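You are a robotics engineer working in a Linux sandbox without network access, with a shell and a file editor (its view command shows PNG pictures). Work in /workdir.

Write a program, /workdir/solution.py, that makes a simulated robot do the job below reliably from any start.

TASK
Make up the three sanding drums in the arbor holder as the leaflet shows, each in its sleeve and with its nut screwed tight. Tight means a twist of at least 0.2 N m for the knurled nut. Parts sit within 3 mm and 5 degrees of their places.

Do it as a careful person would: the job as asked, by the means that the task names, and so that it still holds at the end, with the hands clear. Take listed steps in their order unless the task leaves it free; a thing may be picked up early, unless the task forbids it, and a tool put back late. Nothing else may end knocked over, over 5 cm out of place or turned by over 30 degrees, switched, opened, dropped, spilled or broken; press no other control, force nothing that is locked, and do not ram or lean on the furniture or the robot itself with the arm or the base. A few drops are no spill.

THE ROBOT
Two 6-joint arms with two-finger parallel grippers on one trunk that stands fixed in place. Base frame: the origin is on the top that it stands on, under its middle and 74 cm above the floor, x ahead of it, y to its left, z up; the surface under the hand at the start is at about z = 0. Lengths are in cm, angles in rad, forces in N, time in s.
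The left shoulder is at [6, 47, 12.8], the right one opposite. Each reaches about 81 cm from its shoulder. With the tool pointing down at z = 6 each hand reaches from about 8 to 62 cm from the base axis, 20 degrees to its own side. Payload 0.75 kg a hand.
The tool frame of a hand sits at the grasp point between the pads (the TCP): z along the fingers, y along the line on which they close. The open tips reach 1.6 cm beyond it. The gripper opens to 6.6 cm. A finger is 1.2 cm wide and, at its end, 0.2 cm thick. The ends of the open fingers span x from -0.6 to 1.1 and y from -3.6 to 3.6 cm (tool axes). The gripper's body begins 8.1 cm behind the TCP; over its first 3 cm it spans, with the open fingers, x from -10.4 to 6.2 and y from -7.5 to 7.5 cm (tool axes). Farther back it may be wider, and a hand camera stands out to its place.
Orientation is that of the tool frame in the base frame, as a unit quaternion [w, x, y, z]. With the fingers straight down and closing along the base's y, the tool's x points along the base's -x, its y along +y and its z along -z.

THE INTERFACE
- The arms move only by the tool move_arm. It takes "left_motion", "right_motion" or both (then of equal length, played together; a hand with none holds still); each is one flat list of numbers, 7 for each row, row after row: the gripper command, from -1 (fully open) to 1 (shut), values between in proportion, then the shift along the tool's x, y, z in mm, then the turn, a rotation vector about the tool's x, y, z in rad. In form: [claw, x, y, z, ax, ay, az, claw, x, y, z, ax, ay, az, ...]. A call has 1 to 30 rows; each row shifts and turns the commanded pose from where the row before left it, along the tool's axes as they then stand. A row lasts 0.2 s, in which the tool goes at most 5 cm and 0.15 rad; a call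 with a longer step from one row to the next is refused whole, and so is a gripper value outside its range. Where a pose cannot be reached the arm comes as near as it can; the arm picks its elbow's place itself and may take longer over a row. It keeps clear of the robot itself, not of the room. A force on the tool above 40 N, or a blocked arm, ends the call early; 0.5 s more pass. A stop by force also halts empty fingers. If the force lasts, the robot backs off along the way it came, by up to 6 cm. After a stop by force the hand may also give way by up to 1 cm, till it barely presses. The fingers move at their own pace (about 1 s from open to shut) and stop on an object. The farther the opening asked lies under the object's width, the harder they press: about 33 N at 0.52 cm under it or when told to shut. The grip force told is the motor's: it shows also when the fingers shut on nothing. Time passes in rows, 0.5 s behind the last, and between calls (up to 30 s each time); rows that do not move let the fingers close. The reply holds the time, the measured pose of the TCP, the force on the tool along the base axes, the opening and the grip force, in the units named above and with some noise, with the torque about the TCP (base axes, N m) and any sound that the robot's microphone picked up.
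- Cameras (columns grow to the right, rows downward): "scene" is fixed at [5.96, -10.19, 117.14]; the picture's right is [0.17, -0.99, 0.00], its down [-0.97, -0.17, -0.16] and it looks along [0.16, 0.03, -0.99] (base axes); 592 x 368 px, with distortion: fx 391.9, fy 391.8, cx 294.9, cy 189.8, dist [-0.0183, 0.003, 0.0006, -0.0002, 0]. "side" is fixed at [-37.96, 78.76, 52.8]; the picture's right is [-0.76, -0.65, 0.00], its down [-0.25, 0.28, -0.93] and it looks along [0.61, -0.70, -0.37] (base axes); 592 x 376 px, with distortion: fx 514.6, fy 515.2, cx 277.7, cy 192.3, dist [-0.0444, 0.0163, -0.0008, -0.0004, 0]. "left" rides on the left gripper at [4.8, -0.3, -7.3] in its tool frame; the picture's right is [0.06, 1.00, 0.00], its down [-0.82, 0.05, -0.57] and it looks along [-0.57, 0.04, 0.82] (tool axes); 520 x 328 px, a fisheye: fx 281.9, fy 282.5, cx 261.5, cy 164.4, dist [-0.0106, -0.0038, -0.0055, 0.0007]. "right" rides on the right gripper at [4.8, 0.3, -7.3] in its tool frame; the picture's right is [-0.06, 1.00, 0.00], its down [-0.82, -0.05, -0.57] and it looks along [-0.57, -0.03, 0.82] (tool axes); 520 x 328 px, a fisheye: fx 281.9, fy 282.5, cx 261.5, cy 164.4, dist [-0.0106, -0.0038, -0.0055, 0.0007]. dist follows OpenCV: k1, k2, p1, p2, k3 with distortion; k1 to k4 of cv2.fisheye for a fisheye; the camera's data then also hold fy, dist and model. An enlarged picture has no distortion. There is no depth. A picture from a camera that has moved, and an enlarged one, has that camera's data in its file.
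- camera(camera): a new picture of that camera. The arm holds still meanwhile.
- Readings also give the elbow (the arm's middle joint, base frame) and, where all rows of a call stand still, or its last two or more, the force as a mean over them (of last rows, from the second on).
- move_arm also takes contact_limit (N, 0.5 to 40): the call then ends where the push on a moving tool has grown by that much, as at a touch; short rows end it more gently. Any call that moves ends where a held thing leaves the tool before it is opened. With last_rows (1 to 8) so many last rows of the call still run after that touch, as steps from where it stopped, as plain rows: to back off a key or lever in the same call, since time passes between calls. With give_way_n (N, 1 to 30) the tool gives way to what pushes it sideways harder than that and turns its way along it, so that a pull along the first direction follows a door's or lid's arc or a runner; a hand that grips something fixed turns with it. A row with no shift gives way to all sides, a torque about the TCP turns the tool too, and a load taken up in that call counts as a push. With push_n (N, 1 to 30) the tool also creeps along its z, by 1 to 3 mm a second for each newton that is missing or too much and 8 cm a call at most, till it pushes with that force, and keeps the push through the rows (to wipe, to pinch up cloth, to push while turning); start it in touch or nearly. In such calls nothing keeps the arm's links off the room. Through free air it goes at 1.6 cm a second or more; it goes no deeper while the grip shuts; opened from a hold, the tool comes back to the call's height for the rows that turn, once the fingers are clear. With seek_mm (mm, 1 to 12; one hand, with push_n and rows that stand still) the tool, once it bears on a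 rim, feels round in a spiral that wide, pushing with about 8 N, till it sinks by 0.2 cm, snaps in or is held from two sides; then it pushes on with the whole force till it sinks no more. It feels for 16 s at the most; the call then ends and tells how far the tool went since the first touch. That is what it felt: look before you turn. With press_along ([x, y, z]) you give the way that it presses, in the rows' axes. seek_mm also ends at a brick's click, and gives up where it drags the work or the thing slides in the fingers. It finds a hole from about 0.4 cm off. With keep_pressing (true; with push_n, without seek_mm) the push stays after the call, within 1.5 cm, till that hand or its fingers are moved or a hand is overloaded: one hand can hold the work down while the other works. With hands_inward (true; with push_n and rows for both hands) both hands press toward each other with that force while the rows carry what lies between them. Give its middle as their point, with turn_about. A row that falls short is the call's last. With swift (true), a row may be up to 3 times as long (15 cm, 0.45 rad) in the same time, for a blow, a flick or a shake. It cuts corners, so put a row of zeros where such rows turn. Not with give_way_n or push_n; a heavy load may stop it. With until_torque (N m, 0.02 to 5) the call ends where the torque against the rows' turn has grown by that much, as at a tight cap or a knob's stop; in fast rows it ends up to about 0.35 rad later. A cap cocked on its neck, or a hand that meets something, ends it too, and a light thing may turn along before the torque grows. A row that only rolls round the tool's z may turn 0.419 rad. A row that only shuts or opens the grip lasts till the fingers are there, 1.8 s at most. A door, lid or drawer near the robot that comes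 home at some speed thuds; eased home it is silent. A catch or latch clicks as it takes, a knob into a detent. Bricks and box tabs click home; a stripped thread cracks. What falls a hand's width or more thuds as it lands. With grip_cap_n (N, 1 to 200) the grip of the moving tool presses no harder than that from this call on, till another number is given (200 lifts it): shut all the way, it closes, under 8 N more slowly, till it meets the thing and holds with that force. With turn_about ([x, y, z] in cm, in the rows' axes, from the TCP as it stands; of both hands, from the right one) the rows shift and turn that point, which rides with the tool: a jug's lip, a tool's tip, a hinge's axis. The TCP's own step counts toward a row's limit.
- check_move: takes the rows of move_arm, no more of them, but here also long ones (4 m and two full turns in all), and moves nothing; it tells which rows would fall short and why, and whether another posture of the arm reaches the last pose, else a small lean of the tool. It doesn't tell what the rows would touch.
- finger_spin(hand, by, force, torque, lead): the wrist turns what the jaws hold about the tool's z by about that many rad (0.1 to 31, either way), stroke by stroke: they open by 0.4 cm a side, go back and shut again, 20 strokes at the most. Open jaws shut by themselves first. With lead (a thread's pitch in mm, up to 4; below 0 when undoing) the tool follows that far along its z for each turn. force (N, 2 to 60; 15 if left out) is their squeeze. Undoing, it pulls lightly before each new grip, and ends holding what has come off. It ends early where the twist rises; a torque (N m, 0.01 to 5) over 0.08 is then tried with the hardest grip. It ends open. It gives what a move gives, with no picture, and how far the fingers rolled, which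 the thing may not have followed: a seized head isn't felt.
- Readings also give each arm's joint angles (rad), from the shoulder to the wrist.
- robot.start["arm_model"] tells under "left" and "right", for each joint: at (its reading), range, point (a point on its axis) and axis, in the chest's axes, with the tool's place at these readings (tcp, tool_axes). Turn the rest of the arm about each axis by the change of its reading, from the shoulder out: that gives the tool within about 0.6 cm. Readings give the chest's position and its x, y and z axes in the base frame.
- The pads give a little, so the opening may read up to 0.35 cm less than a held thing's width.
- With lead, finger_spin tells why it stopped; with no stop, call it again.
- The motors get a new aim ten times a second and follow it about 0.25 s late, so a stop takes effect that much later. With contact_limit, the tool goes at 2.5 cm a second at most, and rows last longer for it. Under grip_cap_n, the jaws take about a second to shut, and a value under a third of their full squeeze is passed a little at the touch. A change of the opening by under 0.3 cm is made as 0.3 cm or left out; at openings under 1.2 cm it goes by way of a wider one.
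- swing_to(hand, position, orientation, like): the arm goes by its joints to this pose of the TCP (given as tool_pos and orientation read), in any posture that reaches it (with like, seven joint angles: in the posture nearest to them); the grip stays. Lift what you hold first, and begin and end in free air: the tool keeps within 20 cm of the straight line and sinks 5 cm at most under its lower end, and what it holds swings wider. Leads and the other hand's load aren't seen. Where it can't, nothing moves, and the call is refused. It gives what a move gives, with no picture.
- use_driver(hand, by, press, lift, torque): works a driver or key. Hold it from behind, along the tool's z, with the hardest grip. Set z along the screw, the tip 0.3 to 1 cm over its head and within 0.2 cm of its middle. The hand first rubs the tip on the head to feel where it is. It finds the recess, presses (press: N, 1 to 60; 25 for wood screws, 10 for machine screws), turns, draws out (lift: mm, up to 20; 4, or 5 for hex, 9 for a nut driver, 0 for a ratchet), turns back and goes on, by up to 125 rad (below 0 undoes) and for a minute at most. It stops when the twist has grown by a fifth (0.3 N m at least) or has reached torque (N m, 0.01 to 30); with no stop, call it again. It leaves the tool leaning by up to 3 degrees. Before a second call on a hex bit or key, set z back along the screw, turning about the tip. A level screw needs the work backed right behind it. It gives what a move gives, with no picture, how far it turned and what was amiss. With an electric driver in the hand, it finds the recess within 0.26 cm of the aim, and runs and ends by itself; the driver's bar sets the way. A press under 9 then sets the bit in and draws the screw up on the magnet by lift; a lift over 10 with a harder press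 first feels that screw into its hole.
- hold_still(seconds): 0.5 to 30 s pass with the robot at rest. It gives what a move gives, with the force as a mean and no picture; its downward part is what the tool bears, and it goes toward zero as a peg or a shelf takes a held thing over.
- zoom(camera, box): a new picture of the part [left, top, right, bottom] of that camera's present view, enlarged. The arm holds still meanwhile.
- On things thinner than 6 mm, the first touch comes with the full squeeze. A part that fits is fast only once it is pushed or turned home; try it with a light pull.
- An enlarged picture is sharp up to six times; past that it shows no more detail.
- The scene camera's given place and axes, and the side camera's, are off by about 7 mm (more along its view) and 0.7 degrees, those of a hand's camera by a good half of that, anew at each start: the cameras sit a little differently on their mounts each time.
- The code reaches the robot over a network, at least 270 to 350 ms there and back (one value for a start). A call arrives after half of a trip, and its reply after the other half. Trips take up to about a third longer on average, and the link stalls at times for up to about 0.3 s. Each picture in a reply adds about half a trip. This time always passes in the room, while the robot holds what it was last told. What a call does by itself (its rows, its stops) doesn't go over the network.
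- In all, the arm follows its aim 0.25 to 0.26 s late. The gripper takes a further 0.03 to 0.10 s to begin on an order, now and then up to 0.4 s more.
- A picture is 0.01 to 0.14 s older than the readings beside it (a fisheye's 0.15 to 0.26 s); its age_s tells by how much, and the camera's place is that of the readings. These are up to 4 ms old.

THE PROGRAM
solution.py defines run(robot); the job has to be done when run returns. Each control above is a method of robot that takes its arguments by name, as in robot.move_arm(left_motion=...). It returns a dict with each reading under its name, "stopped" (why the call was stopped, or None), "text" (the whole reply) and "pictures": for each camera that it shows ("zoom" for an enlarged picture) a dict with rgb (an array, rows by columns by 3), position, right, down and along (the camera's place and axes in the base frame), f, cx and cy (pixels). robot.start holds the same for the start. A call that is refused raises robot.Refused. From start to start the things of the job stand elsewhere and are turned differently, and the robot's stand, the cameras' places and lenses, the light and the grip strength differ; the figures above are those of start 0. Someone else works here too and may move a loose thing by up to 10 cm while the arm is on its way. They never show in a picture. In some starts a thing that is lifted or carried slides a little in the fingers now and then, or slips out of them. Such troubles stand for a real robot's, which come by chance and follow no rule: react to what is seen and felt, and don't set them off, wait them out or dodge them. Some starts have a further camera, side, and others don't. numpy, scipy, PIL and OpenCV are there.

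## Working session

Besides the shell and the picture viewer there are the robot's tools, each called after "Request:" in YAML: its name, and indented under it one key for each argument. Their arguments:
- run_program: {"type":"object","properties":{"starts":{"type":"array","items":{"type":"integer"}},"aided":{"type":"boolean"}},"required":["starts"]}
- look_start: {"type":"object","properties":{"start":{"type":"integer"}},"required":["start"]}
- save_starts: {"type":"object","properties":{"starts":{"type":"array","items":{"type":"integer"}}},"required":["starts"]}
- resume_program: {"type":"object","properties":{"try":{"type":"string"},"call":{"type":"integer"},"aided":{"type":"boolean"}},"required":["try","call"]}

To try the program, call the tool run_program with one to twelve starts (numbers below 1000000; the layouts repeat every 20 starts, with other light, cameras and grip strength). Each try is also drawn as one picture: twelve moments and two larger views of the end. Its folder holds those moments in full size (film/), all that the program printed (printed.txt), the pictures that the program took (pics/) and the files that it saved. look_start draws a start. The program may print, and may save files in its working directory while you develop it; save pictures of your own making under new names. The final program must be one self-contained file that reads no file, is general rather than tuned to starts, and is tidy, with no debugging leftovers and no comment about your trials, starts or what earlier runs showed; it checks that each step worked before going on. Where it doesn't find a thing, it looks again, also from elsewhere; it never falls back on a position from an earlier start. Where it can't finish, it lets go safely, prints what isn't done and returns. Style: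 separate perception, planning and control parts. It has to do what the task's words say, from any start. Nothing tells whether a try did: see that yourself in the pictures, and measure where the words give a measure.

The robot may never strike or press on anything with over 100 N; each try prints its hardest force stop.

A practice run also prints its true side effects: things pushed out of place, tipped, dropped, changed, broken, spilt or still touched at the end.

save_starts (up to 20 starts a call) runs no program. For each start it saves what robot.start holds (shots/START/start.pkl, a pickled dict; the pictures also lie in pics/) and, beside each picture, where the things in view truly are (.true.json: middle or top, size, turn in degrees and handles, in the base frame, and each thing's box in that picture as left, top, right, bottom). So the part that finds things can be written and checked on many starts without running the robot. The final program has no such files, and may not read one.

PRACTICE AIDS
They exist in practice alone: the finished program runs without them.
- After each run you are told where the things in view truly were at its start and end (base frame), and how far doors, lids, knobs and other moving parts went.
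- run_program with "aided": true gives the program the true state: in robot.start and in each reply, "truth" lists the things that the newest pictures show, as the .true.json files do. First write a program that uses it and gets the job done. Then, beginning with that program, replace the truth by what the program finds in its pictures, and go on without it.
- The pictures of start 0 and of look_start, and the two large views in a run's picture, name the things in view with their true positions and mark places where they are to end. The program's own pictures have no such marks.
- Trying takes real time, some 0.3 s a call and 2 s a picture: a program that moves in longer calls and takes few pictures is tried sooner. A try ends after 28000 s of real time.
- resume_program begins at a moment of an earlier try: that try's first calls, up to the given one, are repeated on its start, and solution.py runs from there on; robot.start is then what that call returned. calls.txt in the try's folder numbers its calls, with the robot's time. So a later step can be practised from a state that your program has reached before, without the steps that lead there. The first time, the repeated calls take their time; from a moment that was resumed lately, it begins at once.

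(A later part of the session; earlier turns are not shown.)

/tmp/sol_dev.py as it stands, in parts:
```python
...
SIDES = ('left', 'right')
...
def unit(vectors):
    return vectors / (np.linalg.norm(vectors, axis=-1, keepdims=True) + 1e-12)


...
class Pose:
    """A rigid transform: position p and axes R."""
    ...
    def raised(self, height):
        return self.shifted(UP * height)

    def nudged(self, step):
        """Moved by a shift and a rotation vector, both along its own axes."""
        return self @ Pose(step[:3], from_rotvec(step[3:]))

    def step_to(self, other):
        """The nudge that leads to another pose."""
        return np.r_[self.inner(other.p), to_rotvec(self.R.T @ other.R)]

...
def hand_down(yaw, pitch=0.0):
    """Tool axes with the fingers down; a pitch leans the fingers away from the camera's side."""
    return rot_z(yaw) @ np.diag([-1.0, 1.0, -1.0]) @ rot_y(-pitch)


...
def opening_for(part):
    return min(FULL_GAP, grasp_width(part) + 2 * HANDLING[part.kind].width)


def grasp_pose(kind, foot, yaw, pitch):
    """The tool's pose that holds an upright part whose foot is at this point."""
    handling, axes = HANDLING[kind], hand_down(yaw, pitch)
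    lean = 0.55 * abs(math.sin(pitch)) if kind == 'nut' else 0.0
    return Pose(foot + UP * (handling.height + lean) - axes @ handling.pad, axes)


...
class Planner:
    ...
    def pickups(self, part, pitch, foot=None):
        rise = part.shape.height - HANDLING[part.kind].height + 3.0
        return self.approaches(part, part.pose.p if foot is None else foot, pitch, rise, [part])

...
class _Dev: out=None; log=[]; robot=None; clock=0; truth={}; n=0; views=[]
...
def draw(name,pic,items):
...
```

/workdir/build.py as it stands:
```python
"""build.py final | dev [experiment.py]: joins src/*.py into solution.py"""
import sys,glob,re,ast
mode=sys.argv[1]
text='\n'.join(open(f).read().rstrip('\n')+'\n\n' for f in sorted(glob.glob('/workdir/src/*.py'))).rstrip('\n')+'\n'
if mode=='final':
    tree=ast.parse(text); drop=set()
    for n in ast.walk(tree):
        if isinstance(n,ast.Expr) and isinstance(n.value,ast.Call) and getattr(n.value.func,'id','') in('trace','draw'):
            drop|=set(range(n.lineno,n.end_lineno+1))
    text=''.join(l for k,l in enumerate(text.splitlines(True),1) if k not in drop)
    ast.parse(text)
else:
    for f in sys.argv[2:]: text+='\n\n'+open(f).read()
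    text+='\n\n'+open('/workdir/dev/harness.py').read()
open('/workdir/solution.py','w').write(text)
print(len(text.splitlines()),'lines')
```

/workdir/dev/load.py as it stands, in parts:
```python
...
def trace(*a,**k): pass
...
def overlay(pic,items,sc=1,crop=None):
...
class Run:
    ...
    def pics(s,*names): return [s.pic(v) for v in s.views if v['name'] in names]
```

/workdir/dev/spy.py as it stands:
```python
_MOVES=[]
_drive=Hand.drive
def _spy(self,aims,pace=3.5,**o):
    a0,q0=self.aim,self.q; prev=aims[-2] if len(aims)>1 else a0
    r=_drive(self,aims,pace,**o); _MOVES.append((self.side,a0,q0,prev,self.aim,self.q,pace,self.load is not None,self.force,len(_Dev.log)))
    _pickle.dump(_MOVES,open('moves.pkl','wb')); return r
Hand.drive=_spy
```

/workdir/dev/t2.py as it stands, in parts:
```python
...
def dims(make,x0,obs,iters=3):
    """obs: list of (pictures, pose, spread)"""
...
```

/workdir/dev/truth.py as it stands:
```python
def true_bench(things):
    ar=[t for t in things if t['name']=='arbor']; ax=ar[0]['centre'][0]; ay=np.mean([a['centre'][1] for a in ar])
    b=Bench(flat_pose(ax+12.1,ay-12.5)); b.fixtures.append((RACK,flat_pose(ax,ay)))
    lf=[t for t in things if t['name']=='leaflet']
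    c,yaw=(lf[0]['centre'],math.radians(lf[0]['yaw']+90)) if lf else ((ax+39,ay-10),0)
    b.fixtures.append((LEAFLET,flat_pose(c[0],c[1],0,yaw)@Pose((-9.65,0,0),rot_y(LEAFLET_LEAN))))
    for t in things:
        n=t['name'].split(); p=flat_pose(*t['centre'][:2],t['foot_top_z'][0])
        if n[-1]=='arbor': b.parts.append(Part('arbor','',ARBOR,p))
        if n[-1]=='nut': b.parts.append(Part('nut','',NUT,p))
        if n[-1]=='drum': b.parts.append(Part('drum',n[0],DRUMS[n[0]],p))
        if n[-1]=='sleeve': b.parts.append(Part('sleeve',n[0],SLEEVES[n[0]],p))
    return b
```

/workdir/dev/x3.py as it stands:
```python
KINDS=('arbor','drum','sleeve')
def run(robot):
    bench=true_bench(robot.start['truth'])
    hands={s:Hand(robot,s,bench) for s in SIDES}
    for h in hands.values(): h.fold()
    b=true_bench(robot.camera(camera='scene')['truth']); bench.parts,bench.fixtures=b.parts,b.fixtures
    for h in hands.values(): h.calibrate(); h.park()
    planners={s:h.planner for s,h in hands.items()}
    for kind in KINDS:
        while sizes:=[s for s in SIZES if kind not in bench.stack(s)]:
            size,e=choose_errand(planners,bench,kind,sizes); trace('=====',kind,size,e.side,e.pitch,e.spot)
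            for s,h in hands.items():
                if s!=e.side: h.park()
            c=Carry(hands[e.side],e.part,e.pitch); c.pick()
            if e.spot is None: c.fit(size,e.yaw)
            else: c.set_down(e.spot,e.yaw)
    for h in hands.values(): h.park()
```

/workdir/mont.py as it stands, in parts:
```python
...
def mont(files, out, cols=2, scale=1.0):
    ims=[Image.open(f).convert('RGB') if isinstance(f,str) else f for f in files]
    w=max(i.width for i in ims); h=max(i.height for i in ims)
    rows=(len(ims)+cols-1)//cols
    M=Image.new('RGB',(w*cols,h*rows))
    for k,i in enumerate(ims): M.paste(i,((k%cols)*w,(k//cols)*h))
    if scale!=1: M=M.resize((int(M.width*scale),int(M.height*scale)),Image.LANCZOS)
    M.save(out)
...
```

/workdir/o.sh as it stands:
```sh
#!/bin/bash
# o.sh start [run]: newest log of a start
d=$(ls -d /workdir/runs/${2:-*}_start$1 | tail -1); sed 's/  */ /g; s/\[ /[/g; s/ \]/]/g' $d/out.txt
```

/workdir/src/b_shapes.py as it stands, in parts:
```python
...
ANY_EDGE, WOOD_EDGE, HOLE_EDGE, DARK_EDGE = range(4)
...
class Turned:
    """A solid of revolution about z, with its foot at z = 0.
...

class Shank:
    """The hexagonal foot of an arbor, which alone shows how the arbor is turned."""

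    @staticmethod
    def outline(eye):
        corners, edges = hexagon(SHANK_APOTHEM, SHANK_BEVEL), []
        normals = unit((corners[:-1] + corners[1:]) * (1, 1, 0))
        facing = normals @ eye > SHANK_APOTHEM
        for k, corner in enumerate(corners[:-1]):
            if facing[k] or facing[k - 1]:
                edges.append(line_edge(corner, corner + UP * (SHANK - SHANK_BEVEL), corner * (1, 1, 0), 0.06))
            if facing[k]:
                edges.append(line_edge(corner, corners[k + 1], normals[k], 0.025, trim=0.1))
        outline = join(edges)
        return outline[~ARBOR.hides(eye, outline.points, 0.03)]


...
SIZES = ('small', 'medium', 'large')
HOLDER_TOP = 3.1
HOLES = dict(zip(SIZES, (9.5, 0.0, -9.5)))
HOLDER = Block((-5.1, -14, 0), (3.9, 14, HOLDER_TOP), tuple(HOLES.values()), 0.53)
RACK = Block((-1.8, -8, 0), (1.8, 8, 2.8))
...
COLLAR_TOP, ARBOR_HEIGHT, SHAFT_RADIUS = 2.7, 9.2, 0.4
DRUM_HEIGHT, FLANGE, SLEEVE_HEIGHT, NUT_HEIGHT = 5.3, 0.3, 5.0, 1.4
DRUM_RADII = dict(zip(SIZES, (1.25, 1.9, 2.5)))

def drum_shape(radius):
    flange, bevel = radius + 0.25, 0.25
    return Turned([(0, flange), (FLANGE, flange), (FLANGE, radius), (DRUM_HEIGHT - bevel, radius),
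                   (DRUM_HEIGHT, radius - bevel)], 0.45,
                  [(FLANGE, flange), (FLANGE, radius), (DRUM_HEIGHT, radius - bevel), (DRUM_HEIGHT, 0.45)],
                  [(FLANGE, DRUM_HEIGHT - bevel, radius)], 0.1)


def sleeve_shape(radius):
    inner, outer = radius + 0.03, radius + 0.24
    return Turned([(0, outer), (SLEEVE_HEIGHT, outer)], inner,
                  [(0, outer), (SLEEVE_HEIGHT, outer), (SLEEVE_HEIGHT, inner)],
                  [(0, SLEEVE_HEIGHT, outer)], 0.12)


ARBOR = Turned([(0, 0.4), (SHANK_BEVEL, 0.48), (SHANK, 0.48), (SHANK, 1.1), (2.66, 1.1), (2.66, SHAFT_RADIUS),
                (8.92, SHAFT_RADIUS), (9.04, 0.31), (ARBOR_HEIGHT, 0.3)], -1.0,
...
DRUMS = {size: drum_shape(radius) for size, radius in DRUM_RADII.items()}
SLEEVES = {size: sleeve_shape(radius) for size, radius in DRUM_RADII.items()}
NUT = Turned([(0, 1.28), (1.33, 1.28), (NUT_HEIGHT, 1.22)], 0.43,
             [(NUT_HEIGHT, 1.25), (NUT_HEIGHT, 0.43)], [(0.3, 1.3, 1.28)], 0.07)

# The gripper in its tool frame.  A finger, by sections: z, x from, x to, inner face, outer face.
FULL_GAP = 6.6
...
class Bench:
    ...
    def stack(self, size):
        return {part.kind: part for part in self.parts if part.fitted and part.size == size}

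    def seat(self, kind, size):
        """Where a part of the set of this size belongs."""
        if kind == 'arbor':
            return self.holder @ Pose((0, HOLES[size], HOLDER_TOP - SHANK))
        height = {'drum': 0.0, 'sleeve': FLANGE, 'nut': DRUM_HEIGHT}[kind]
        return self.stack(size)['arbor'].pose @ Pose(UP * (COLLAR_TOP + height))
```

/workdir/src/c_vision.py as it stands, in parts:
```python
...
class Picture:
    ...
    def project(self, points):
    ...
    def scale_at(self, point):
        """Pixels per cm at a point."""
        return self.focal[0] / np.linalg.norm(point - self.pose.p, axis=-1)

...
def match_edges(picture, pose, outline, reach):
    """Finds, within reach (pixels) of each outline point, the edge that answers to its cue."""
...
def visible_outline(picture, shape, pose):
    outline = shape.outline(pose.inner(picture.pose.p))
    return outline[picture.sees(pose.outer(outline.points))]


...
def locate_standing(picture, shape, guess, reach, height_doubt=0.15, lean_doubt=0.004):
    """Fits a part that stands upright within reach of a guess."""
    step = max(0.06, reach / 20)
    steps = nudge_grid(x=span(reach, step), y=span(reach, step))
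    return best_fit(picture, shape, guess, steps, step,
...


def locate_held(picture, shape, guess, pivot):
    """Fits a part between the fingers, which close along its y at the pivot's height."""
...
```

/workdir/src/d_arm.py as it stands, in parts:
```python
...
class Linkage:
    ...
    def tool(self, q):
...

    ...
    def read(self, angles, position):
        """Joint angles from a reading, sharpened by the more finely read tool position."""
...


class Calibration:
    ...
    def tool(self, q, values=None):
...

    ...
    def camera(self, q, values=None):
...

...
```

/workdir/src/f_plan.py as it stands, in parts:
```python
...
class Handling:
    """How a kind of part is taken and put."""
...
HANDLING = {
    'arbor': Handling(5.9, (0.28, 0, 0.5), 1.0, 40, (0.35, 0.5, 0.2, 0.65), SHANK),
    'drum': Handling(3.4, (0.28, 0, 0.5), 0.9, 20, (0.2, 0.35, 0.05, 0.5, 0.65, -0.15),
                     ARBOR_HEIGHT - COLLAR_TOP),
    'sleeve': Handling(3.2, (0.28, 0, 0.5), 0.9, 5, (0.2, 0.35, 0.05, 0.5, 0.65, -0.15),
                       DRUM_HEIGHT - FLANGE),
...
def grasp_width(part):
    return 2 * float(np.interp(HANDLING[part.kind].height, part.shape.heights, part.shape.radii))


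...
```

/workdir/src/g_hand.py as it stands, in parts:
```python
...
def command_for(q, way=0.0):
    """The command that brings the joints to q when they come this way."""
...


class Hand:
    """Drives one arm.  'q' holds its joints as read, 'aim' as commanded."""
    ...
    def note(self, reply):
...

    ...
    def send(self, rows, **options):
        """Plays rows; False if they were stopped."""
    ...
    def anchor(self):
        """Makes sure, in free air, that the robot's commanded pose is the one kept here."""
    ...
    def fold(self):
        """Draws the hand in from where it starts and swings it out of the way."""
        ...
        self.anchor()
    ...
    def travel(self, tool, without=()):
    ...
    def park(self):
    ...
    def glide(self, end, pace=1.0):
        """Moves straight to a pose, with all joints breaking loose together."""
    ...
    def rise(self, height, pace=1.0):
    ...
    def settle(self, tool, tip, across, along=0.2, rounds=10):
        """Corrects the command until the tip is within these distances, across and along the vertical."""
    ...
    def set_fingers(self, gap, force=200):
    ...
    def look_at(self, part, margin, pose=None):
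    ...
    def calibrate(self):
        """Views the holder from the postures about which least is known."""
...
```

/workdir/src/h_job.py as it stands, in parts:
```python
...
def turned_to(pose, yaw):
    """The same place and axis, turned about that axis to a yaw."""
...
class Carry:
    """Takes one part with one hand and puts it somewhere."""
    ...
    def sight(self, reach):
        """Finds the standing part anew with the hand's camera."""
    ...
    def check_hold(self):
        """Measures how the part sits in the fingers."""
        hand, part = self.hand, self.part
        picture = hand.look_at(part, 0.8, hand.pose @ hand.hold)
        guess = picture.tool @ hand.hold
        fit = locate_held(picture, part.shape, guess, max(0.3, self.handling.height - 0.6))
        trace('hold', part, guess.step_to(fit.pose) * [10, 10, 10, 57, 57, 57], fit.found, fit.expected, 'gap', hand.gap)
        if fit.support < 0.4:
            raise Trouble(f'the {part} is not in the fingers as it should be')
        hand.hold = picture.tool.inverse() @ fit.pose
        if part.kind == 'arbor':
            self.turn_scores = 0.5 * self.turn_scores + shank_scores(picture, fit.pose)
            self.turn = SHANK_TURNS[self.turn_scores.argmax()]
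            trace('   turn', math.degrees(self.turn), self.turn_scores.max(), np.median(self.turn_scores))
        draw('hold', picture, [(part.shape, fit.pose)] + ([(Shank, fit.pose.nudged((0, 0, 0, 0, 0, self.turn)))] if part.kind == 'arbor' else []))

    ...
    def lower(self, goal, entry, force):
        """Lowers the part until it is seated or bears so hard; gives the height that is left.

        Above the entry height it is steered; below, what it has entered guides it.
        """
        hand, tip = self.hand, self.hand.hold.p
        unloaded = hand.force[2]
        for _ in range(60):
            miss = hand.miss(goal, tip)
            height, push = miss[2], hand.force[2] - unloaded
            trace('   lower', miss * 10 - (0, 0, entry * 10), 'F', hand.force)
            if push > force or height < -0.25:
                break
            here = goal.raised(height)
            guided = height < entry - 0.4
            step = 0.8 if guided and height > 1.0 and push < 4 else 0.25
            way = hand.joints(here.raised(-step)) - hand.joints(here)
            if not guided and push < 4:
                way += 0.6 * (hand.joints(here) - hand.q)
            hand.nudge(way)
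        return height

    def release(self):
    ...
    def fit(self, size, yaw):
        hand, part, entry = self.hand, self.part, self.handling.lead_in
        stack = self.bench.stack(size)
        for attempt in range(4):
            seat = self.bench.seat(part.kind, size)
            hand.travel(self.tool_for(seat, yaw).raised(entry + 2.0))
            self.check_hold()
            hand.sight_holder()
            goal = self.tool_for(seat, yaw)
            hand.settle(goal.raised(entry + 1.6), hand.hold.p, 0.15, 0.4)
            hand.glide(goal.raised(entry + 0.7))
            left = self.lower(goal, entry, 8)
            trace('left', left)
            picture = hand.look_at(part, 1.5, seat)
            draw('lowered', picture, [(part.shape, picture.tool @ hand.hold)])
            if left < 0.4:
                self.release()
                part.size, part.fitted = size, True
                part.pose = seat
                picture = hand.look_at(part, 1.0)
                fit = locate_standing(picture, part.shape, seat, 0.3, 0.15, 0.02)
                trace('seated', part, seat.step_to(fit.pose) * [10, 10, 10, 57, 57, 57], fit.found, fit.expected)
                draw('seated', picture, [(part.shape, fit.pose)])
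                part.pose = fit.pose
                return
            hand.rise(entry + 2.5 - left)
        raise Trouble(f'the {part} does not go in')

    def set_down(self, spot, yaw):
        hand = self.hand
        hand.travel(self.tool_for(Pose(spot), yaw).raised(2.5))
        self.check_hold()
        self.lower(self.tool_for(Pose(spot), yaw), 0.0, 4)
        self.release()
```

```bash
cd /workdir; python3 - <<'E'
s=open('src/b_shapes.py').read()
s=s.replace("5.3, 0.3, 5.0, 1.4","5.3, 0.2, 5.0, 1.4")
a=s.index("def drum_shape"); b=s.index("ARBOR = Turned")
s=s[:a]+'''def drum_shape(radius):
    flange, shoulder, top, bore = radius + 0.245, DRUM_HEIGHT - 0.3, radius - 0.2, 0.44
    return Turned([(0, flange), (FLANGE, flange), (FLANGE, radius), (shoulder, radius), (DRUM_HEIGHT, top)], bore,
                  [(FLANGE, flange), (FLANGE, radius), (shoulder, radius), (DRUM_HEIGHT, top), (DRUM_HEIGHT, bore)],
                  [(FLANGE, shoulder, radius)], 0.1)


def sleeve_shape(radius):
    inner, outer = radius + 0.04, radius + 0.247
    return Turned([(0, outer), (SLEEVE_HEIGHT, outer)], inner,
                  [(0, outer), (SLEEVE_HEIGHT, outer), (SLEEVE_HEIGHT, inner)],
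                  [(0, SLEEVE_HEIGHT, outer)], 0.12)


'''+s[b:]
a=s.index("NUT = Turned"); b=s.index("# The gripper in its")
s=s[:a]+'''NUT = Turned([(0, 0.95), (0.4, 0.95), (0.4, 1.3), (1.33, 1.3), (NUT_HEIGHT, 1.23)], 0.435,
             [(0, 0.95), (0.4, 1.31), (NUT_HEIGHT, 1.23), (NUT_HEIGHT, 0.435)], [(0.4, 1.3, 1.31)], 0.07)

'''+s[b:]
open('src/b_shapes.py','w').write(s)
E
cd dev; cat > t11.py <<'E'
from load import *
# holder dimensions from calibration views, each with a free pose
P=[]
for n in ('014_start9','014_start4','013_start1'): P+=Run(n).pics('holder')[:20]
M=[]
for p in P:
    pose=p.items[0]; o=visible_outline(p,HOLDER,pose); e,n,f=match_edges(p,pose,o,2.5); M.append((p,pose,o[f],e[f],n[f]))
def pts(o,x):
    Q=o.points.copy(); h=o.cue==HOLE_EDGE; top=Q[:,2]>3.09; bot=Q[:,2]<.01
    Q[h,2]+=x[0]; Q[~h&top,2]+=x[1]; Q[h,:2]+=unit(o.outward[h,:2])*x[2]
    for m,k in ((top,3),(bot,7),(~top&~bot,7)):
        m=m&~h
        Q[m&(o.points[:,0]<-5.09),0]+=x[k]; Q[m&(o.points[:,0]>3.89),0]+=x[k+1]; Q[m&(o.points[:,1]<-13.99),1]+=x[k+2]; Q[m&(o.points[:,1]>13.99),1]+=x[k+3]
    return Q
A=np.zeros((11,11)); g=np.zeros(11)
for p,pose,o,e,n in M:
    f=lambda y: np.sum((p.project(pose.nudged(y[11:]).outer(pts(o,y[:11])))-e)*n,1)
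    r=f(np.zeros(17)); J=np.stack([f(k*1e-4)-r for k in np.eye(17)],1)*1e4; w=1/(1+(r/.5)**2)/.5**2*np.where(o.cue==HOLE_EDGE,1,.3)
    H=J.T@(J*w[:,None]); b=J.T@(r*w); H[11:,11:]+=np.diag(1/np.array([.1,.1,.1,.002,.002,.002])**2)
    K=H[:11,11:]@np.linalg.inv(H[11:,11:]); A+=H[:11,:11]-K@H[11:,:11]; g+=b[:11]-K@b[11:]
A+=np.eye(11)*100; print('holez topz apothem top(x0 x1 y0 y1) bottom(...)'); print(np.linalg.solve(A,-g).round(3).tolist(),np.sqrt(np.diag(np.linalg.inv(A))).round(3).tolist())
E
python3 t11.py
```

```text
holez topz apothem top(x0 x1 y0 y1) bottom(...)
[0.001, 0.001, -0.009, -0.004, 0.004, -0.004, 0.002, 0.001, 0.001, 0.011, -0.031] [0.008, 0.008, 0.001, 0.004, 0.004, 0.006, 0.007, 0.005, 0.006, 0.009, 0.011]
```

```bash
cd /workdir; sed -i 's/^HOLDER_TOP = 3.1$/HOLDER_TOP = 3.16/; s/Block((-5.1, -14, 0), (3.9, 14, HOLDER_TOP), tuple(HOLES.values()), 0.53)/Block((-5.1, -14, 0.06), (3.9, 14, HOLDER_TOP), tuple(HOLES.values()), 0.522)/' src/b_shapes.py; cd dev; cat > t7.py <<'E'
from load import *
r=Run('013_start1'); ps=[p for p in r.pics('hold') if p.dims[0][0]<6]; ims=[]
for p in ps:
    g=p.tool@Pose((.28,0,.5),hand_down(0,.2).T)@Pose((0,0,-3.4))
    f=locate_held(p,DRUMS['medium'],g,2.8)
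    print(p.name,p.call,g.step_to(f.pose)*[10,10,10,57,57,57],round(f.support,2))
    ims.append(overlay(p,[(DRUMS['medium'],f.pose)]))
mont(ims[:8],'/tmp/a.png',3,1)
E
python3 t7.py
```

```text
hold 159 [ 2.16  0.97 -0.3   1.03  0.3  -0.  ] 0.33
hold 161 [ 2.26 -0.44  0.09 -0.3  -0.09  0.  ] 0.3
hold 201 [ 2.68 -1.47 -1.41 -1.33  1.02 -0.  ] 0.28
```

View /tmp/a.png

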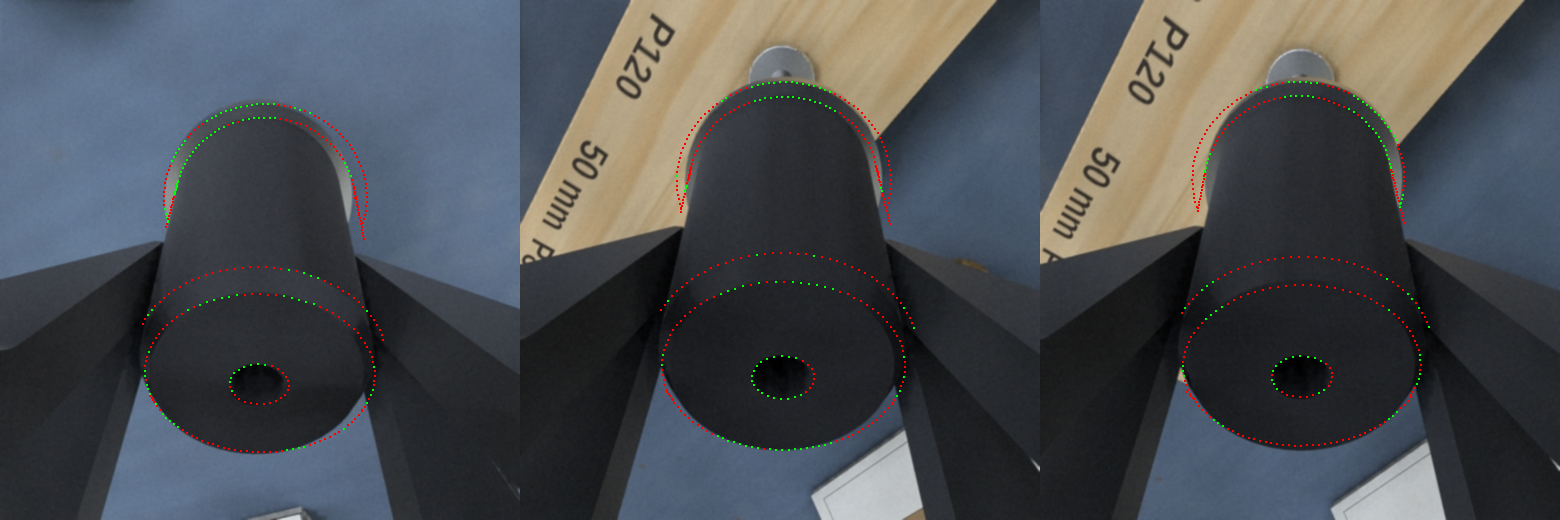

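```bash
cd /workdir; python3 - <<'E'
s=open('src/b_shapes.py').read()
a=s.index("class Shank:")
s=s[:a]+'''class Squashed:
    """A soft turned part, pressed oval along its y to this share of its width."""

    def __init__(self, shape, share, bulge=0.5):
        self.shape, self.height = shape, shape.height
        self.scale = np.array([share ** -bulge, share, 1.0])

    def outline(self, eye):
        outline = self.shape.outline(eye / self.scale)
        outline.points *= self.scale
        outline.along *= self.scale
        return outline


'''+s[a:]
open('src/b_shapes.py','w').write(s)
E
cd dev; cat > t7.py <<'E'
from load import *
r=Run('013_start1'); ps=[p for p in r.pics('hold') if p.dims[0][0]<6]; ims=[]
for p in ps[:2]:
  g=p.tool@Pose((.28,0,.5),hand_down(0,.2).T)@Pose((0,0,-3.4))
  for sh in (.91,.92,.93,.94):
    o=[]
    for b in (0,.25,.5,1):
      f=locate_held(p,Squashed(DRUMS['medium'],sh,b),g,2.8); o.append((round(f.support,2),(g.step_to(f.pose)*[10,10,10,57,57,57])[[0,2,4]].round(1).tolist()))
    print(p.call,sh,o)
E
python3 t7.py
```

```text
159 0.91 [(0.87, [1.8, 0.9, -0.4]), (0.63, [1.8, 0.7, 0.0]), (0.56, [2.2, 0.7, -0.6]), (0.39, [3.9, 0.9, -4.1])]
159 0.92 [(0.89, [2.1, 0.5, -0.3]), (0.82, [2.5, 0.2, -0.2]), (0.6, [2.5, -0.0, 0.1]), (0.51, [3.3, 0.0, -1.1])]
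159 0.93 [(0.78, [2.2, 0.2, -0.2]), (0.89, [2.7, -0.2, -0.1]), (0.84, [3.0, -0.6, -0.0]), (0.58, [3.4, -0.6, -0.4])]
159 0.94 [(0.64, [2.4, -0.1, -0.1]), (0.77, [2.8, -0.4, -0.0]), (0.87, [3.1, -0.8, 0.0]), (0.71, [3.8, -1.4, 0.3])]
161 0.91 [(0.81, [1.8, 0.9, -0.5]), (0.62, [1.7, 0.7, -0.0]), (0.54, [2.2, 0.7, -0.6]), (0.37, [3.1, 0.7, -1.9])]
161 0.92 [(0.84, [2.1, 0.5, -0.3]), (0.77, [2.5, 0.2, -0.3]), (0.61, [2.4, 0.0, -0.0]), (0.48, [3.1, 0.0, -0.6])]
161 0.93 [(0.75, [2.2, 0.2, -0.2]), (0.84, [2.7, -0.2, -0.1]), (0.78, [3.0, -0.6, -0.0]), (0.57, [3.3, -0.7, -0.1])]
161 0.94 [(0.59, [2.3, -0.0, 0.0]), (0.74, [2.7, -0.4, -0.0]), (0.8, [3.1, -0.8, 0.0]), (0.64, [3.8, -1.4, 0.1])]
```

```bash
cd /workdir; cat > dev/x6.py <<'E'
def run(robot):
    bench=true_bench(robot.start['truth'])
    hands={s:Hand(robot,s,bench) for s in SIDES}
    for h in hands.values(): h.fold()
    b=true_bench(robot.camera(camera='scene')['truth']); bench.parts,bench.fixtures=b.parts,b.fixtures
    for h in hands.values():
        h.calibrate()
        for part in bench.parts:
            if part.kind not in('drum','sleeve') or (part.pose.p[1]>0)!=(h.side=='left'): continue
            pk=h.planner.pickups(part,.2)
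            if not pk: continue
            c=Carry(h,part,.2); g=lambda: grasp_pose(part.kind,part.pose.p,pk[0][1],.2)
            h.travel(g().raised(5)); h.set_fingers(opening_for(part)); c.sight(1.0); h.settle(g().raised(4),c.handling.pad,.15,.5)
            h.glide(g().raised(.3)); h.settle(g(),c.handling.pad,.08,.12)
            part.pose=turned_to(part.pose,h.pose.yaw)
            for f in (0,3,6,10,20) if part.kind=='drum' else (0,2,3,5,8):
                if f: h.set_fingers(0,f); h.send([[1,0,0,0,0,0,0]]*4)
                trace(part,f,'gap',h.gap,'grip',_Dev.log[-1][3].get(h.side+'_grip_force'),'F',h.force)
                draw(str(part),h.look_at(part,.8),[(part.shape,part.pose)])
            h.set_fingers(opening_for(part)); h.rise(6)
        h.park()
E
python3 build.py dev dev/truth.py dev/x6.py
```

```text
1480 lines
```

Request:
run_program:
  starts: [9]
  aided: true

```text
start 9: the program ran to its end; ended at 65 s after 28 calls; force stops 0; side effects: none; picture: runs/015_start9/film.png
truly, at the start (base frame, cm): arbor middle [20.5, 27.0, 5.0], turned -90.0 degrees; small rubber drum middle [42.5, 32.6, 2.7], turned 113.0 degrees; small sanding sleeve middle [27.3, -13.0, 2.5], turned 18.0 degrees; arbor middle [20.5, 21.5, 5.0], turned -73.0 degrees; medium rubber drum middle [25.6, 39.3, 2.7], turned 72.0 degrees; medium sanding sleeve middle [33.3, -31.7, 2.5], turned -51.0 degrees; arbor middle [20.5, 16.0, 5.0], turned -56.0 degrees; large rubber drum middle [44.4, 6.5, 2.7], turned 151.0 degrees; large sanding sleeve middle [36.1, -18.8, 2.5], turned 154.0 degrees; knurled nut middle [24.2, -22.3, 0.7], turned 41.0 degrees; knurled nut middle [16.0, -12.1, 0.7], turned -99.0 degrees; knurled nut middle [20.2, 9.8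, 0.7], turned 16.0 degrees; leaflet middle [60.4, 7.2, 13.3], turned -87.0 degrees
truly, at the end (base frame, cm): arbor middle [20.5, 27.0, 5.0], turned -90.0 degrees; small rubber drum middle [43.1, 27.4, 2.7], turned 114.0 degrees; small sanding sleeve middle [27.3, -13.0, 2.5], turned 18.0 degrees; arbor middle [20.5, 21.5, 5.0], turned -73.0 degrees; medium rubber drum middle [25.6, 39.3, 2.7], turned 72.0 degrees; medium sanding sleeve middle [33.3, -31.7, 2.5], turned -51.0 degrees; arbor middle [20.5, 16.0, 5.0], turned -56.0 degrees; large rubber drum middle [44.4, 6.5, 2.7], turned 151.0 degrees; large sanding sleeve middle [36.1, -18.8, 2.5], turned 154.0 degrees; knurled nut middle [24.2, -22.3, 0.7], turned 41.0 degrees; knurled nut middle [16.0, -12.1, 0.7], turned -99.0 degrees; knurled nut middle [20.2, 9.8, 0.7], turned 16.0 degrees; locker door middle [27.0, -81.2, 3.7], turned -93.0 degrees; leaflet middle [60.4, 7.2, 13.3], turned -87.0 degrees; locker door middle [8.0, -81.2, 3.7], turned -88.0 degrees; stile middle [43.0, -90.9, 0.9], turned 1.0 degrees
Traceback (most recent call last):
  File "solution.py", line 1477, in run
    try: _run(_Logged(robot))
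         ~~~~^^^^^^^^^^^^^^^^
  File "solution.py", line 1425, in run
    h.travel(g().raised(5)); h.set_fingers(opening_for(part)); c.sight(1.0); h.settle(g().raised(4),c.handling.pad,.15,.5)
                                                               ~~~~~~~^^^^^
  File "solution.py", line 1280, in sight
    raise Trouble(f'the {part} is not where it was')
<run_path>.Trouble: the small drum is not where it was
```

```bash
cd /workdir; ./o.sh 9 | grep -v holder | cut -c1-150; cd dev; cat > t12.py <<'E'
from load import *
r=Run('015_start9'); ims=[]
for kind,S in (('drum',DRUMS),('sleeve',SLEEVES)):
  for size in SIZES:
    ps=r.pics(size+' '+kind); x=np.ones(2); pose=None
    for p in ps:
        sh=Squashed(S[size],1); P0=p.items[0]; pose=pose or P0
        for reach in (.2,.12,.08,.05,.03,.03):
            sh.scale=np.r_[x,1]; o=visible_outline(p,sh,pose); e,n,f=match_edges(p,pose,o,max(2,reach*p.scale_at(pose.p))); Q=o.points[f]/sh.scale
            res=lambda y: np.r_[np.sum((p.project(pose.nudged(y[2:]).outer(Q*np.r_[y[:2],1]))-e[f])*n[f],1),P0.step_to(pose.nudged(y[2:]))/[1,1,.003,.01,.01,1e-4]]
            y=least_squares(res,np.r_[x,np.zeros(6)],loss='cauchy',f_scale=max(.5,reach*10)).x; x=y[:2]; pose=pose.nudged(y[2:])
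        sh.scale=np.r_[x,1]; print(size,kind,p.gap,x.round(3).tolist(),P0.step_to(pose)[:5]*[10,10,10,57,57],round(f.mean(),2))
        if size=='medium' and p in (ps[0],ps[2],ps[4]): ims.append(overlay(p,[(sh,pose)]))
mont(ims,'/tmp/a.png',3,1)
E
python3 t12.py
```

```text
[25 60s] calibration left [-0.43 -0.07 0.02] [0.13 -0.15 -1.27 -0. 0.59 -0.47 3.42 -0.93 2.41] [-0.54 -0.37 0.45] sd [0.41 0.43 0.31]
[28 64s] sight small drum <[41.86 31.42 -0.05] tilt 0.0 yaw -0> moved [-0.64 -1.18 -0.05] 9 360
[28 64s] Traceback (most recent call last):
 File "solution.py", line 1477, in run
 try: _run(_Logged(robot))
 ~~~~^^^^^^^^^^^^^^^^
 File "solution.py", line 1425, in run
 h.travel(g().raised(5)); h.set_fingers(opening_for(part)); c.sight(1.0); h.settle(g().raised(4),c.handling.pad,.15,.5)
 ~~~~~~~^^^^^
 File "solution.py", line 1280, in sight
 raise Trouble(f'the {part} is not where it was')
<run_path>.Trouble: the small drum is not where it was

[28 64s] END real 35.521 cpu 4.409Traceback (most recent call last):
  File "/workdir/dev/t12.py", line 14, in <module>
    mont(ims,'/tmp/a.png',3,1)
    ~~~~^^^^^^^^^^^^^^^^^^^^^^
  File "/workdir/mont.py", line 5, in mont
    w=max(i.width for i in ims); h=max(i.height for i in ims)
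ValueError: max() iterable argument is empty
```

```bash
cd /workdir; python3 - <<'E'
s=open('dev/x6.py').read()
s=s.replace("h.set_fingers(opening_for(part)); c.sight(1.0); h.settle","h.set_fingers(opening_for(part))\n            try: c.sight(1.0)\n            except Trouble: continue\n            h.settle")
open('dev/x6.py','w').write(s)
E
python3 build.py dev dev/truth.py dev/x6.py; sed -i 's/015_start9/016_start4/' dev/t12.py
```

```text
1483 lines
```

Request:
run_program:
  starts: [4]
  aided: true

```text
start 4: the program ran to its end; ended at 404 s after 259 calls; force stops 0; side effects: none; picture: runs/016_start4/film.png
truly, at the start (base frame, cm): arbor middle [25.5, 22.0, 5.0], turned -90.0 degrees; small rubber drum middle [23.8, 36.7, 2.7], turned -50.0 degrees; small sanding sleeve middle [48.9, -4.1, 2.5], turned -2.0 degrees; arbor middle [25.5, 16.5, 5.0], turned -73.0 degrees; medium rubber drum middle [46.7, 4.2, 2.7], turned -170.0 degrees; medium sanding sleeve middle [44.2, -25.9, 2.5], turned -111.0 degrees; arbor middle [25.5, 11.0, 5.0], turned -56.0 degrees; large rubber drum middle [38.7, 33.3, 2.7], turned 20.0 degrees; large sanding sleeve middle [35.6, -27.7, 2.5], turned 173.0 degrees; knurled nut middle [29.2, -27.7, 0.7], turned -163.0 degrees; knurled nut middle [23.1, 3.3, 0.7], turned 97.0 degrees; knurled nut middle [18.7, -13.0, 0.7], turned -55.0 degrees; leaflet middle [64.1, 3.0, 13.3], turned -92.0 degrees
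truly, at the end (base frame, cm): arbor middle [25.5, 22.0, 5.0], turned -90.0 degrees; small rubber drum middle [23.8, 36.8, 2.7], turned -50.0 degrees; small sanding sleeve middle [49.0, -4.0, 2.5], turned -2.0 degrees; arbor middle [25.5, 16.5, 5.0], turned -73.0 degrees; medium rubber drum middle [46.8, 4.2, 2.7], turned -170.0 degrees; medium sanding sleeve middle [44.5, -25.8, 2.5], turned -111.0 degrees; arbor middle [25.5, 11.0, 5.0], turned -56.0 degrees; large rubber drum middle [38.9, 33.2, 2.7], turned 20.0 degrees; large sanding sleeve middle [35.5, -27.5, 2.5], turned 173.0 degrees; knurled nut middle [29.2, -27.7, 0.7], turned -163.0 degrees; knurled nut middle [23.1, 3.3, 0.7], turned 97.0 degrees; knurled nut middle [18.7, -13.0, 0.7], turned -55.0 degrees; locker door middle [32.0, -86.2, 3.7], turned -93.0 degrees; locker door middle [13.0, -86.2, 3.7], turned -88.0 degrees
```

```bash
cd /workdir; ./o.sh 4 | grep -v -e holder -e settle | cut -c1-150; cd dev; python3 t12.py
```

```text
[51 100s] calibration left [-0.48 0.21 0.19] [-0.26 0. 1.34 0. 0.43 -0.34 -3.68 -1.06 3.61] [-0.07 -0.31 -0.1] sd [0.45 0.48 0.34]
[54 105s] sight small drum <[23.83 36.72 0.15] tilt 0.1 yaw -0> moved [0.03 0.02 0.15] 313 352
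[58 111s] small drum 0 gap 4.300 grip 0.000 F [0.9 -1.3 2.2]
[61 116s] small drum 3 gap 2.370 grip 3.800 F [1.3 -0.7 1.]
[64 120s] small drum 6 gap 2.370 grip 4.300 F [1.1 -1.2 1.7]
[67 124s] small drum 10 gap 2.260 grip 9.200 F [-0.3 -0.8 1.4]
[70 128s] small drum 20 gap 2.080 grip 17.300 F [1.2 -1. 1.6]
[76 137s] sight medium drum <[46.78 4.21 -0.03] tilt 0.0 yaw 0> moved [0.08 0.01 -0.03] 400 457
[94 159s] medium drum 0 gap 5.580 grip 0.100 F [-2.7 2.7 -0.1]
[97 164s] medium drum 3 gap 3.600 grip 5.000 F [-1.7 1.3 2.4]
[100 168s] medium drum 6 gap 3.600 grip 5.200 F [-1.6 0.5 2.]
[103 171s] medium drum 10 gap 3.540 grip 8.100 F [-1.9 0.4 2.7]
[106 175s] medium drum 20 gap 3.330 grip 18.300 F [-1.6 -0.1 2.4]
[112 184s] sight large drum <[38.74 33.39 -0.01] tilt 0.1 yaw -0> moved [0.04 0.09 -0.01] 465 542
[119 194s] large drum 0 gap 6.590 grip 0.000 F [-0.8 0.4 -2.1]
[122 199s] large drum 3 gap 4.900 grip 2.900 F [-0.1 0.2 -0.7]
[125 203s] large drum 6 gap 4.780 grip 6.900 F [0.7 0.8 0.2]
[128 206s] large drum 10 gap 4.750 grip 8.500 F [-0.2 0.3 -0.1]
[131 210s] large drum 20 gap 4.510 grip 18.100 F [0. 0.1 -0.1]
[174 290s] calibration right [-0.52 0.25 -0.13] [-0.11 0.59 0.13 0. -0.53 -0.21 -1.19 -0.84 3.81] [0.23 0.38 -0.28] sd [0.45 0.59 0.44]
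[177 295s] sight small sleeve <[48.92 -4.12 -0.07] tilt 0.1 yaw -0> moved [0.02 -0.02 -0.07] 253 264
[184 304s] small sleeve 0 gap 4.800 grip 0.000 F [-7.3 -7. -0.6]
[187 309s] small sleeve 2 gap 2.940 grip 1.800 F [3.5 2.1 1.9]
[190 313s] small sleeve 3 gap 2.940 grip 1.900 F [3.7 1.9 2.4]
[193 316s] small sleeve 5 gap 2.910 grip 6.100 F [2.1 2.3 0.5]
[196 320s] small sleeve 8 gap 2.910 grip 5.400 F [1.8 1.7 1.3]
[202 329s] sight medium sleeve <[44.11 -25.91 0.] tilt 0.0 yaw -0> moved [-0.09 -0.01 0.] 328 343
[212 342s] medium sleeve 0 gap 6.110 grip 0.000 F [0.1 0.9 -1.5]
[215 347s] medium sleeve 2 gap 4.210 grip 4.100 F [-0.7 -0.9 0.2]
[218 350s] medium sleeve 3 gap 4.210 grip 4.600 F [-1. -0.8 0.4]
[221 354s] medium sleeve 5 gap 4.210 grip 4.100 F [0.5 0.3 -0.8]
[224 357s] medium sleeve 8 gap 4.190 grip 6.100 F [0.9 1.2 -1.]
[230 365s] sight large sleeve <[35.49 -27.67 -0.01] tilt 0.0 yaw -0> moved [-0.11 0.03 -0.01] 402 412
[242 380s] large sleeve 0 gap 6.590 grip 0.100 F [1.3 -0.2 1.]
[245 384s] large sleeve 2 gap 5.410 grip 3.900 F [1.2 1.1 2.3]
[248 388s] large sleeve 3 gap 5.410 grip 3.800 F [0.9 0.5 0.8]
[251 391s] large sleeve 5 gap 5.410 grip 4.000 F [1.9 -0.2 1.4]
[254 395s] large sleeve 8 gap 5.340 grip 7.700 F [1.4 0.2 0.6]
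[259 404s] END real 220.910 cpu 12.499
small drum 4.3 [0.979, 0.988] [-0.92 -0.31 -0.    0.01 -0.22] 0.94
small drum 2.37 [0.978, 0.952] [-1.36  0.34 -0.   -0.07 -0.3 ] 0.97
small drum 2.37 [0.975, 0.95] [-1.43  0.33 -0.   -0.07 -0.33] 0.94
small drum 2.26 [0.983, 0.918] [-1.34  0.42 -0.   -0.06 -0.25] 0.94
small drum 2.08 [0.982, 0.864] [-1.35  0.47 -0.   -0.05 -0.25] 0.96
medium drum 5.58 [0.997, 0.998] [-0.16  0.13 -0.   -0.   -0.02] 0.92
medium drum 3.6 [0.996, 0.969] [-0.45  0.21  0.   -0.01 -0.02] 0.93
medium drum 3.6 [0.996, 0.969] [-0.46  0.23  0.   -0.01 -0.02] 0.93
medium drum 3.54 [0.996, 0.953] [-0.48  0.23  0.   -0.01 -0.01] 0.94
medium drum 3.33 [0.996, 0.901] [-0.47  0.2   0.   -0.03 -0.03] 0.93
large drum 6.59 [1.009, 1.006] [ 0.1  -0.3   0.01 -0.03  0.13] 0.93
large drum 4.9 [0.991, 0.979] [-0.47 -0.64  0.9   0.01 -0.13] 0.95
large drum 4.78 [0.99, 0.958] [-0.25 -0.6   1.37  0.03 -0.17] 0.94
large drum 4.75 [0.99, 0.951] [-0.18 -0.65  1.53  0.04 -0.04] 0.92
large drum 4.51 [0.96, 0.882] [-0.72 -0.63  3.43  0.14 -0.3 ] 0.89
small sleeve 4.8 [1.008, 1.004] [ 0.18 -0.23  0.    0.05  0.15] 0.97
small sleeve 2.94 [1.0, 0.997] [ 1.34  0.15  0.   -0.06  0.03] 0.98
small sleeve 2.94 [0.999, 0.996] [ 1.3   0.24  0.   -0.05  0.02] 0.99
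small sleeve 2.91 [1.009, 0.998] [ 1.58  0.45  0.   -0.    0.18] 1.0
small sleeve 2.91 [1.003, 0.995] [ 1.21  0.47  0.   -0.    0.14] 0.99
medium sleeve 6.11 [0.994, 0.995] [-0.43 -0.08 -0.   -0.02  0.  ] 0.97
medium sleeve 4.21 [1.017, 1.008] [ 1.01 -0.99  0.   -0.02  0.22] 0.96
medium sleeve 4.21 [1.032, 1.018] [ 2.29 -0.98  0.   -0.02  0.26] 0.97
medium sleeve 4.21 [1.0, 0.995] [ 1.74 -0.69  2.   -0.04 -0.21] 0.98
medium sleeve 4.19 [0.999, 0.993] [ 2.69 -0.06  2.49  0.15 -0.47] 0.97
large sleeve 6.59 [0.994, 0.995] [-0.56  0.21 -0.    0.02  0.  ] 0.98
large sleeve 5.41 [0.993, 0.991] [-0.44  0.54 -0.   -0.12 -0.04] 0.97
large sleeve 5.41 [0.994, 0.992] [-0.35  0.5  -0.   -0.15 -0.04] 0.97
large sleeve 5.41 [0.992, 0.99] [-0.48  0.56 -0.   -0.15 -0.05] 0.97
large sleeve 5.34 [0.992, 0.986] [-0.54  1.46 -0.    0.09 -0.05] 0.96
```

```bash
cd /workdir; python3 - <<'E'
s=open('src/b_shapes.py').read()
s=s.replace("def __init__(self, shape, share, bulge=0.5):","def __init__(self, shape, share):").replace("np.array([share ** -bulge, share, 1.0])","np.array([1.0, share, 1.0])")
open('src/b_shapes.py','w').write(s)
s=open('src/f_plan.py').read()
s=s.replace("Handling(3.4, (0.28, 0, 0.5), 0.9, 20,","Handling(3.4, (0.28, 0, 0.5), 0.9, 10,").replace("Handling(3.2, (0.28, 0, 0.5), 0.9, 5,","Handling(3.2, (0.28, 0, 0.5), 0.9, 6,")
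s=s.replace("""    return 2 * float(np.interp(HANDLING[part.kind].height, part.shape.heights, part.shape.radii))""","""    return 2 * float(np.interp(0.6 * part.shape.height, part.shape.heights, part.shape.radii))""")
open('src/f_plan.py','w').write(s)
s=open('src/h_job.py').read()
s=s.replace("""        fit = locate_held(picture, part.shape, guess,""","""        shape = Squashed(part.shape, (hand.gap + 0.075) / grasp_width(part)) if part.kind == 'drum' else part.shape
        fit = locate_held(picture, shape, guess,""").replace("draw('hold', picture, [(part.shape, fit.pose)]","draw('hold', picture, [(shape, fit.pose)]")
s=s.replace("""        unloaded = hand.force[2]
""","""        unloaded, heights = hand.force[2], []
""").replace("""            if push > force or height < -0.25:
                break
""","""            heights.append(height)
            stuck = len(heights) > 3 and heights[-4] - height < 0.08 and push > 0.4 * force
            if stuck or push > force or height < -0.25:
                break
""")
s=s.replace("""            if left < 0.4:
                self.release()
""","""            if part.kind == 'nut' and left < entry - 0.1:
                self.screw(seat)
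                left = 0
            if left < 0.4:
                self.release()
""")
s=s.replace("""    def set_down(""","""    def screw(self, seat):
        hand, part = self.hand, self.part
        part.pose = hand.pose @ hand.hold
        hand.load = None
        for _ in range(12):
            reply = hand.robot.finger_spin(hand=hand.side, by=6.3, force=15, torque=0.35, lead=1.25)
            hand.note(reply)
            hand.aim, hand.adrift = command_for(hand.q), True
            trace('spin', [l for l in reply['text'].splitlines() if l.split(':')[0] not in reply], hand.q, seat.inner(hand.pose.p), hand.force, hand.gap)
            picture = hand.look_at(part, 1.0)
            fit = locate_standing(picture, NUT, part.pose, 0.2, 0.3, 0.05)
            part.pose = fit.pose
            trace('   nut', seat.step_to(fit.pose) * [10, 10, 10, 57, 57, 57], fit.support)
            draw('spun', picture, [(NUT, fit.pose)])
            if hand.stopped:
                break
        hand.anchor()

    def set_down(""")
open('src/h_job.py','w').write(s)
E
sed -i "s/^KINDS=.*/KINDS=('arbor','drum','sleeve','nut')/" dev/x3.py; python3 build.py dev dev/truth.py dev/x3.py dev/spy.py
```

```text
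1509 lines
```

Request:
run_program:
  starts: [1]
  aided: true

```text
start 1: the program ran to its end; ended at 1212 s after 506 calls; force stops 0; side effects: none; picture: runs/017_start1/film.png
truly, at the start (base frame, cm): arbor middle [25.5, 17.0, 5.0], turned -90.0 degrees; small rubber drum middle [54.9, 28.6, 2.7], turned -80.0 degrees; small sanding sleeve middle [11.8, -21.3, 2.5], turned 37.0 degrees; arbor middle [25.5, 11.5, 5.0], turned -73.0 degrees; medium rubber drum middle [40.4, 26.4, 2.7], turned 144.0 degrees; medium sanding sleeve middle [51.0, -4.6, 2.5], turned -12.0 degrees; arbor middle [25.5, 6.0, 5.0], turned -56.0 degrees; large rubber drum middle [11.5, 10.8, 2.7], turned 90.0 degrees; large sanding sleeve middle [24.3, -7.1, 2.5], turned -40.0 degrees; knurled nut middle [34.1, 25.0, 0.7], turned 107.0 degrees; knurled nut middle [32.0, -18.9, 0.7], turned -166.0 degrees; knurled nut middle [25.9, -24.4, 0.7], turned 162.0 degrees; leaflet middle [65.9, -0.8, 13.3], turned -91.0 degrees
truly, at the end (base frame, cm): arbor middle [37.6, 8.5, 5.4], turned -91.0 degrees; small rubber drum middle [37.6, 8.5, 6.2], turned -135.0 degrees; small sanding sleeve middle [37.6, 8.4, 6.2], turned 22.0 degrees; arbor middle [37.6, -1.0, 5.4], turned -36.0 degrees; medium rubber drum middle [37.6, -1.0, 6.2], turned 109.0 degrees; medium sanding sleeve middle [37.6, -1.1, 6.2], turned -8.0 degrees; arbor middle [37.6, -10.5, 5.4], turned -93.0 degrees; large rubber drum middle [37.6, -10.4, 6.2], turned -178.0 degrees; large sanding sleeve middle [37.7, -10.4, 6.2], turned 41.0 degrees; knurled nut middle [37.6, 8.5, 10.2], turned -65.0 degrees; knurled nut middle [37.6, -10.5, 9.7], turned 41.0 degrees; knurled nut middle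 [37.6, -1.0, 10.2], turned -42.0 degrees; locker door middle [32.0, -91.2, 3.7], turned -93.0 degrees; locker door middle [13.0, -91.2, 3.7], turned -88.0 degrees
```

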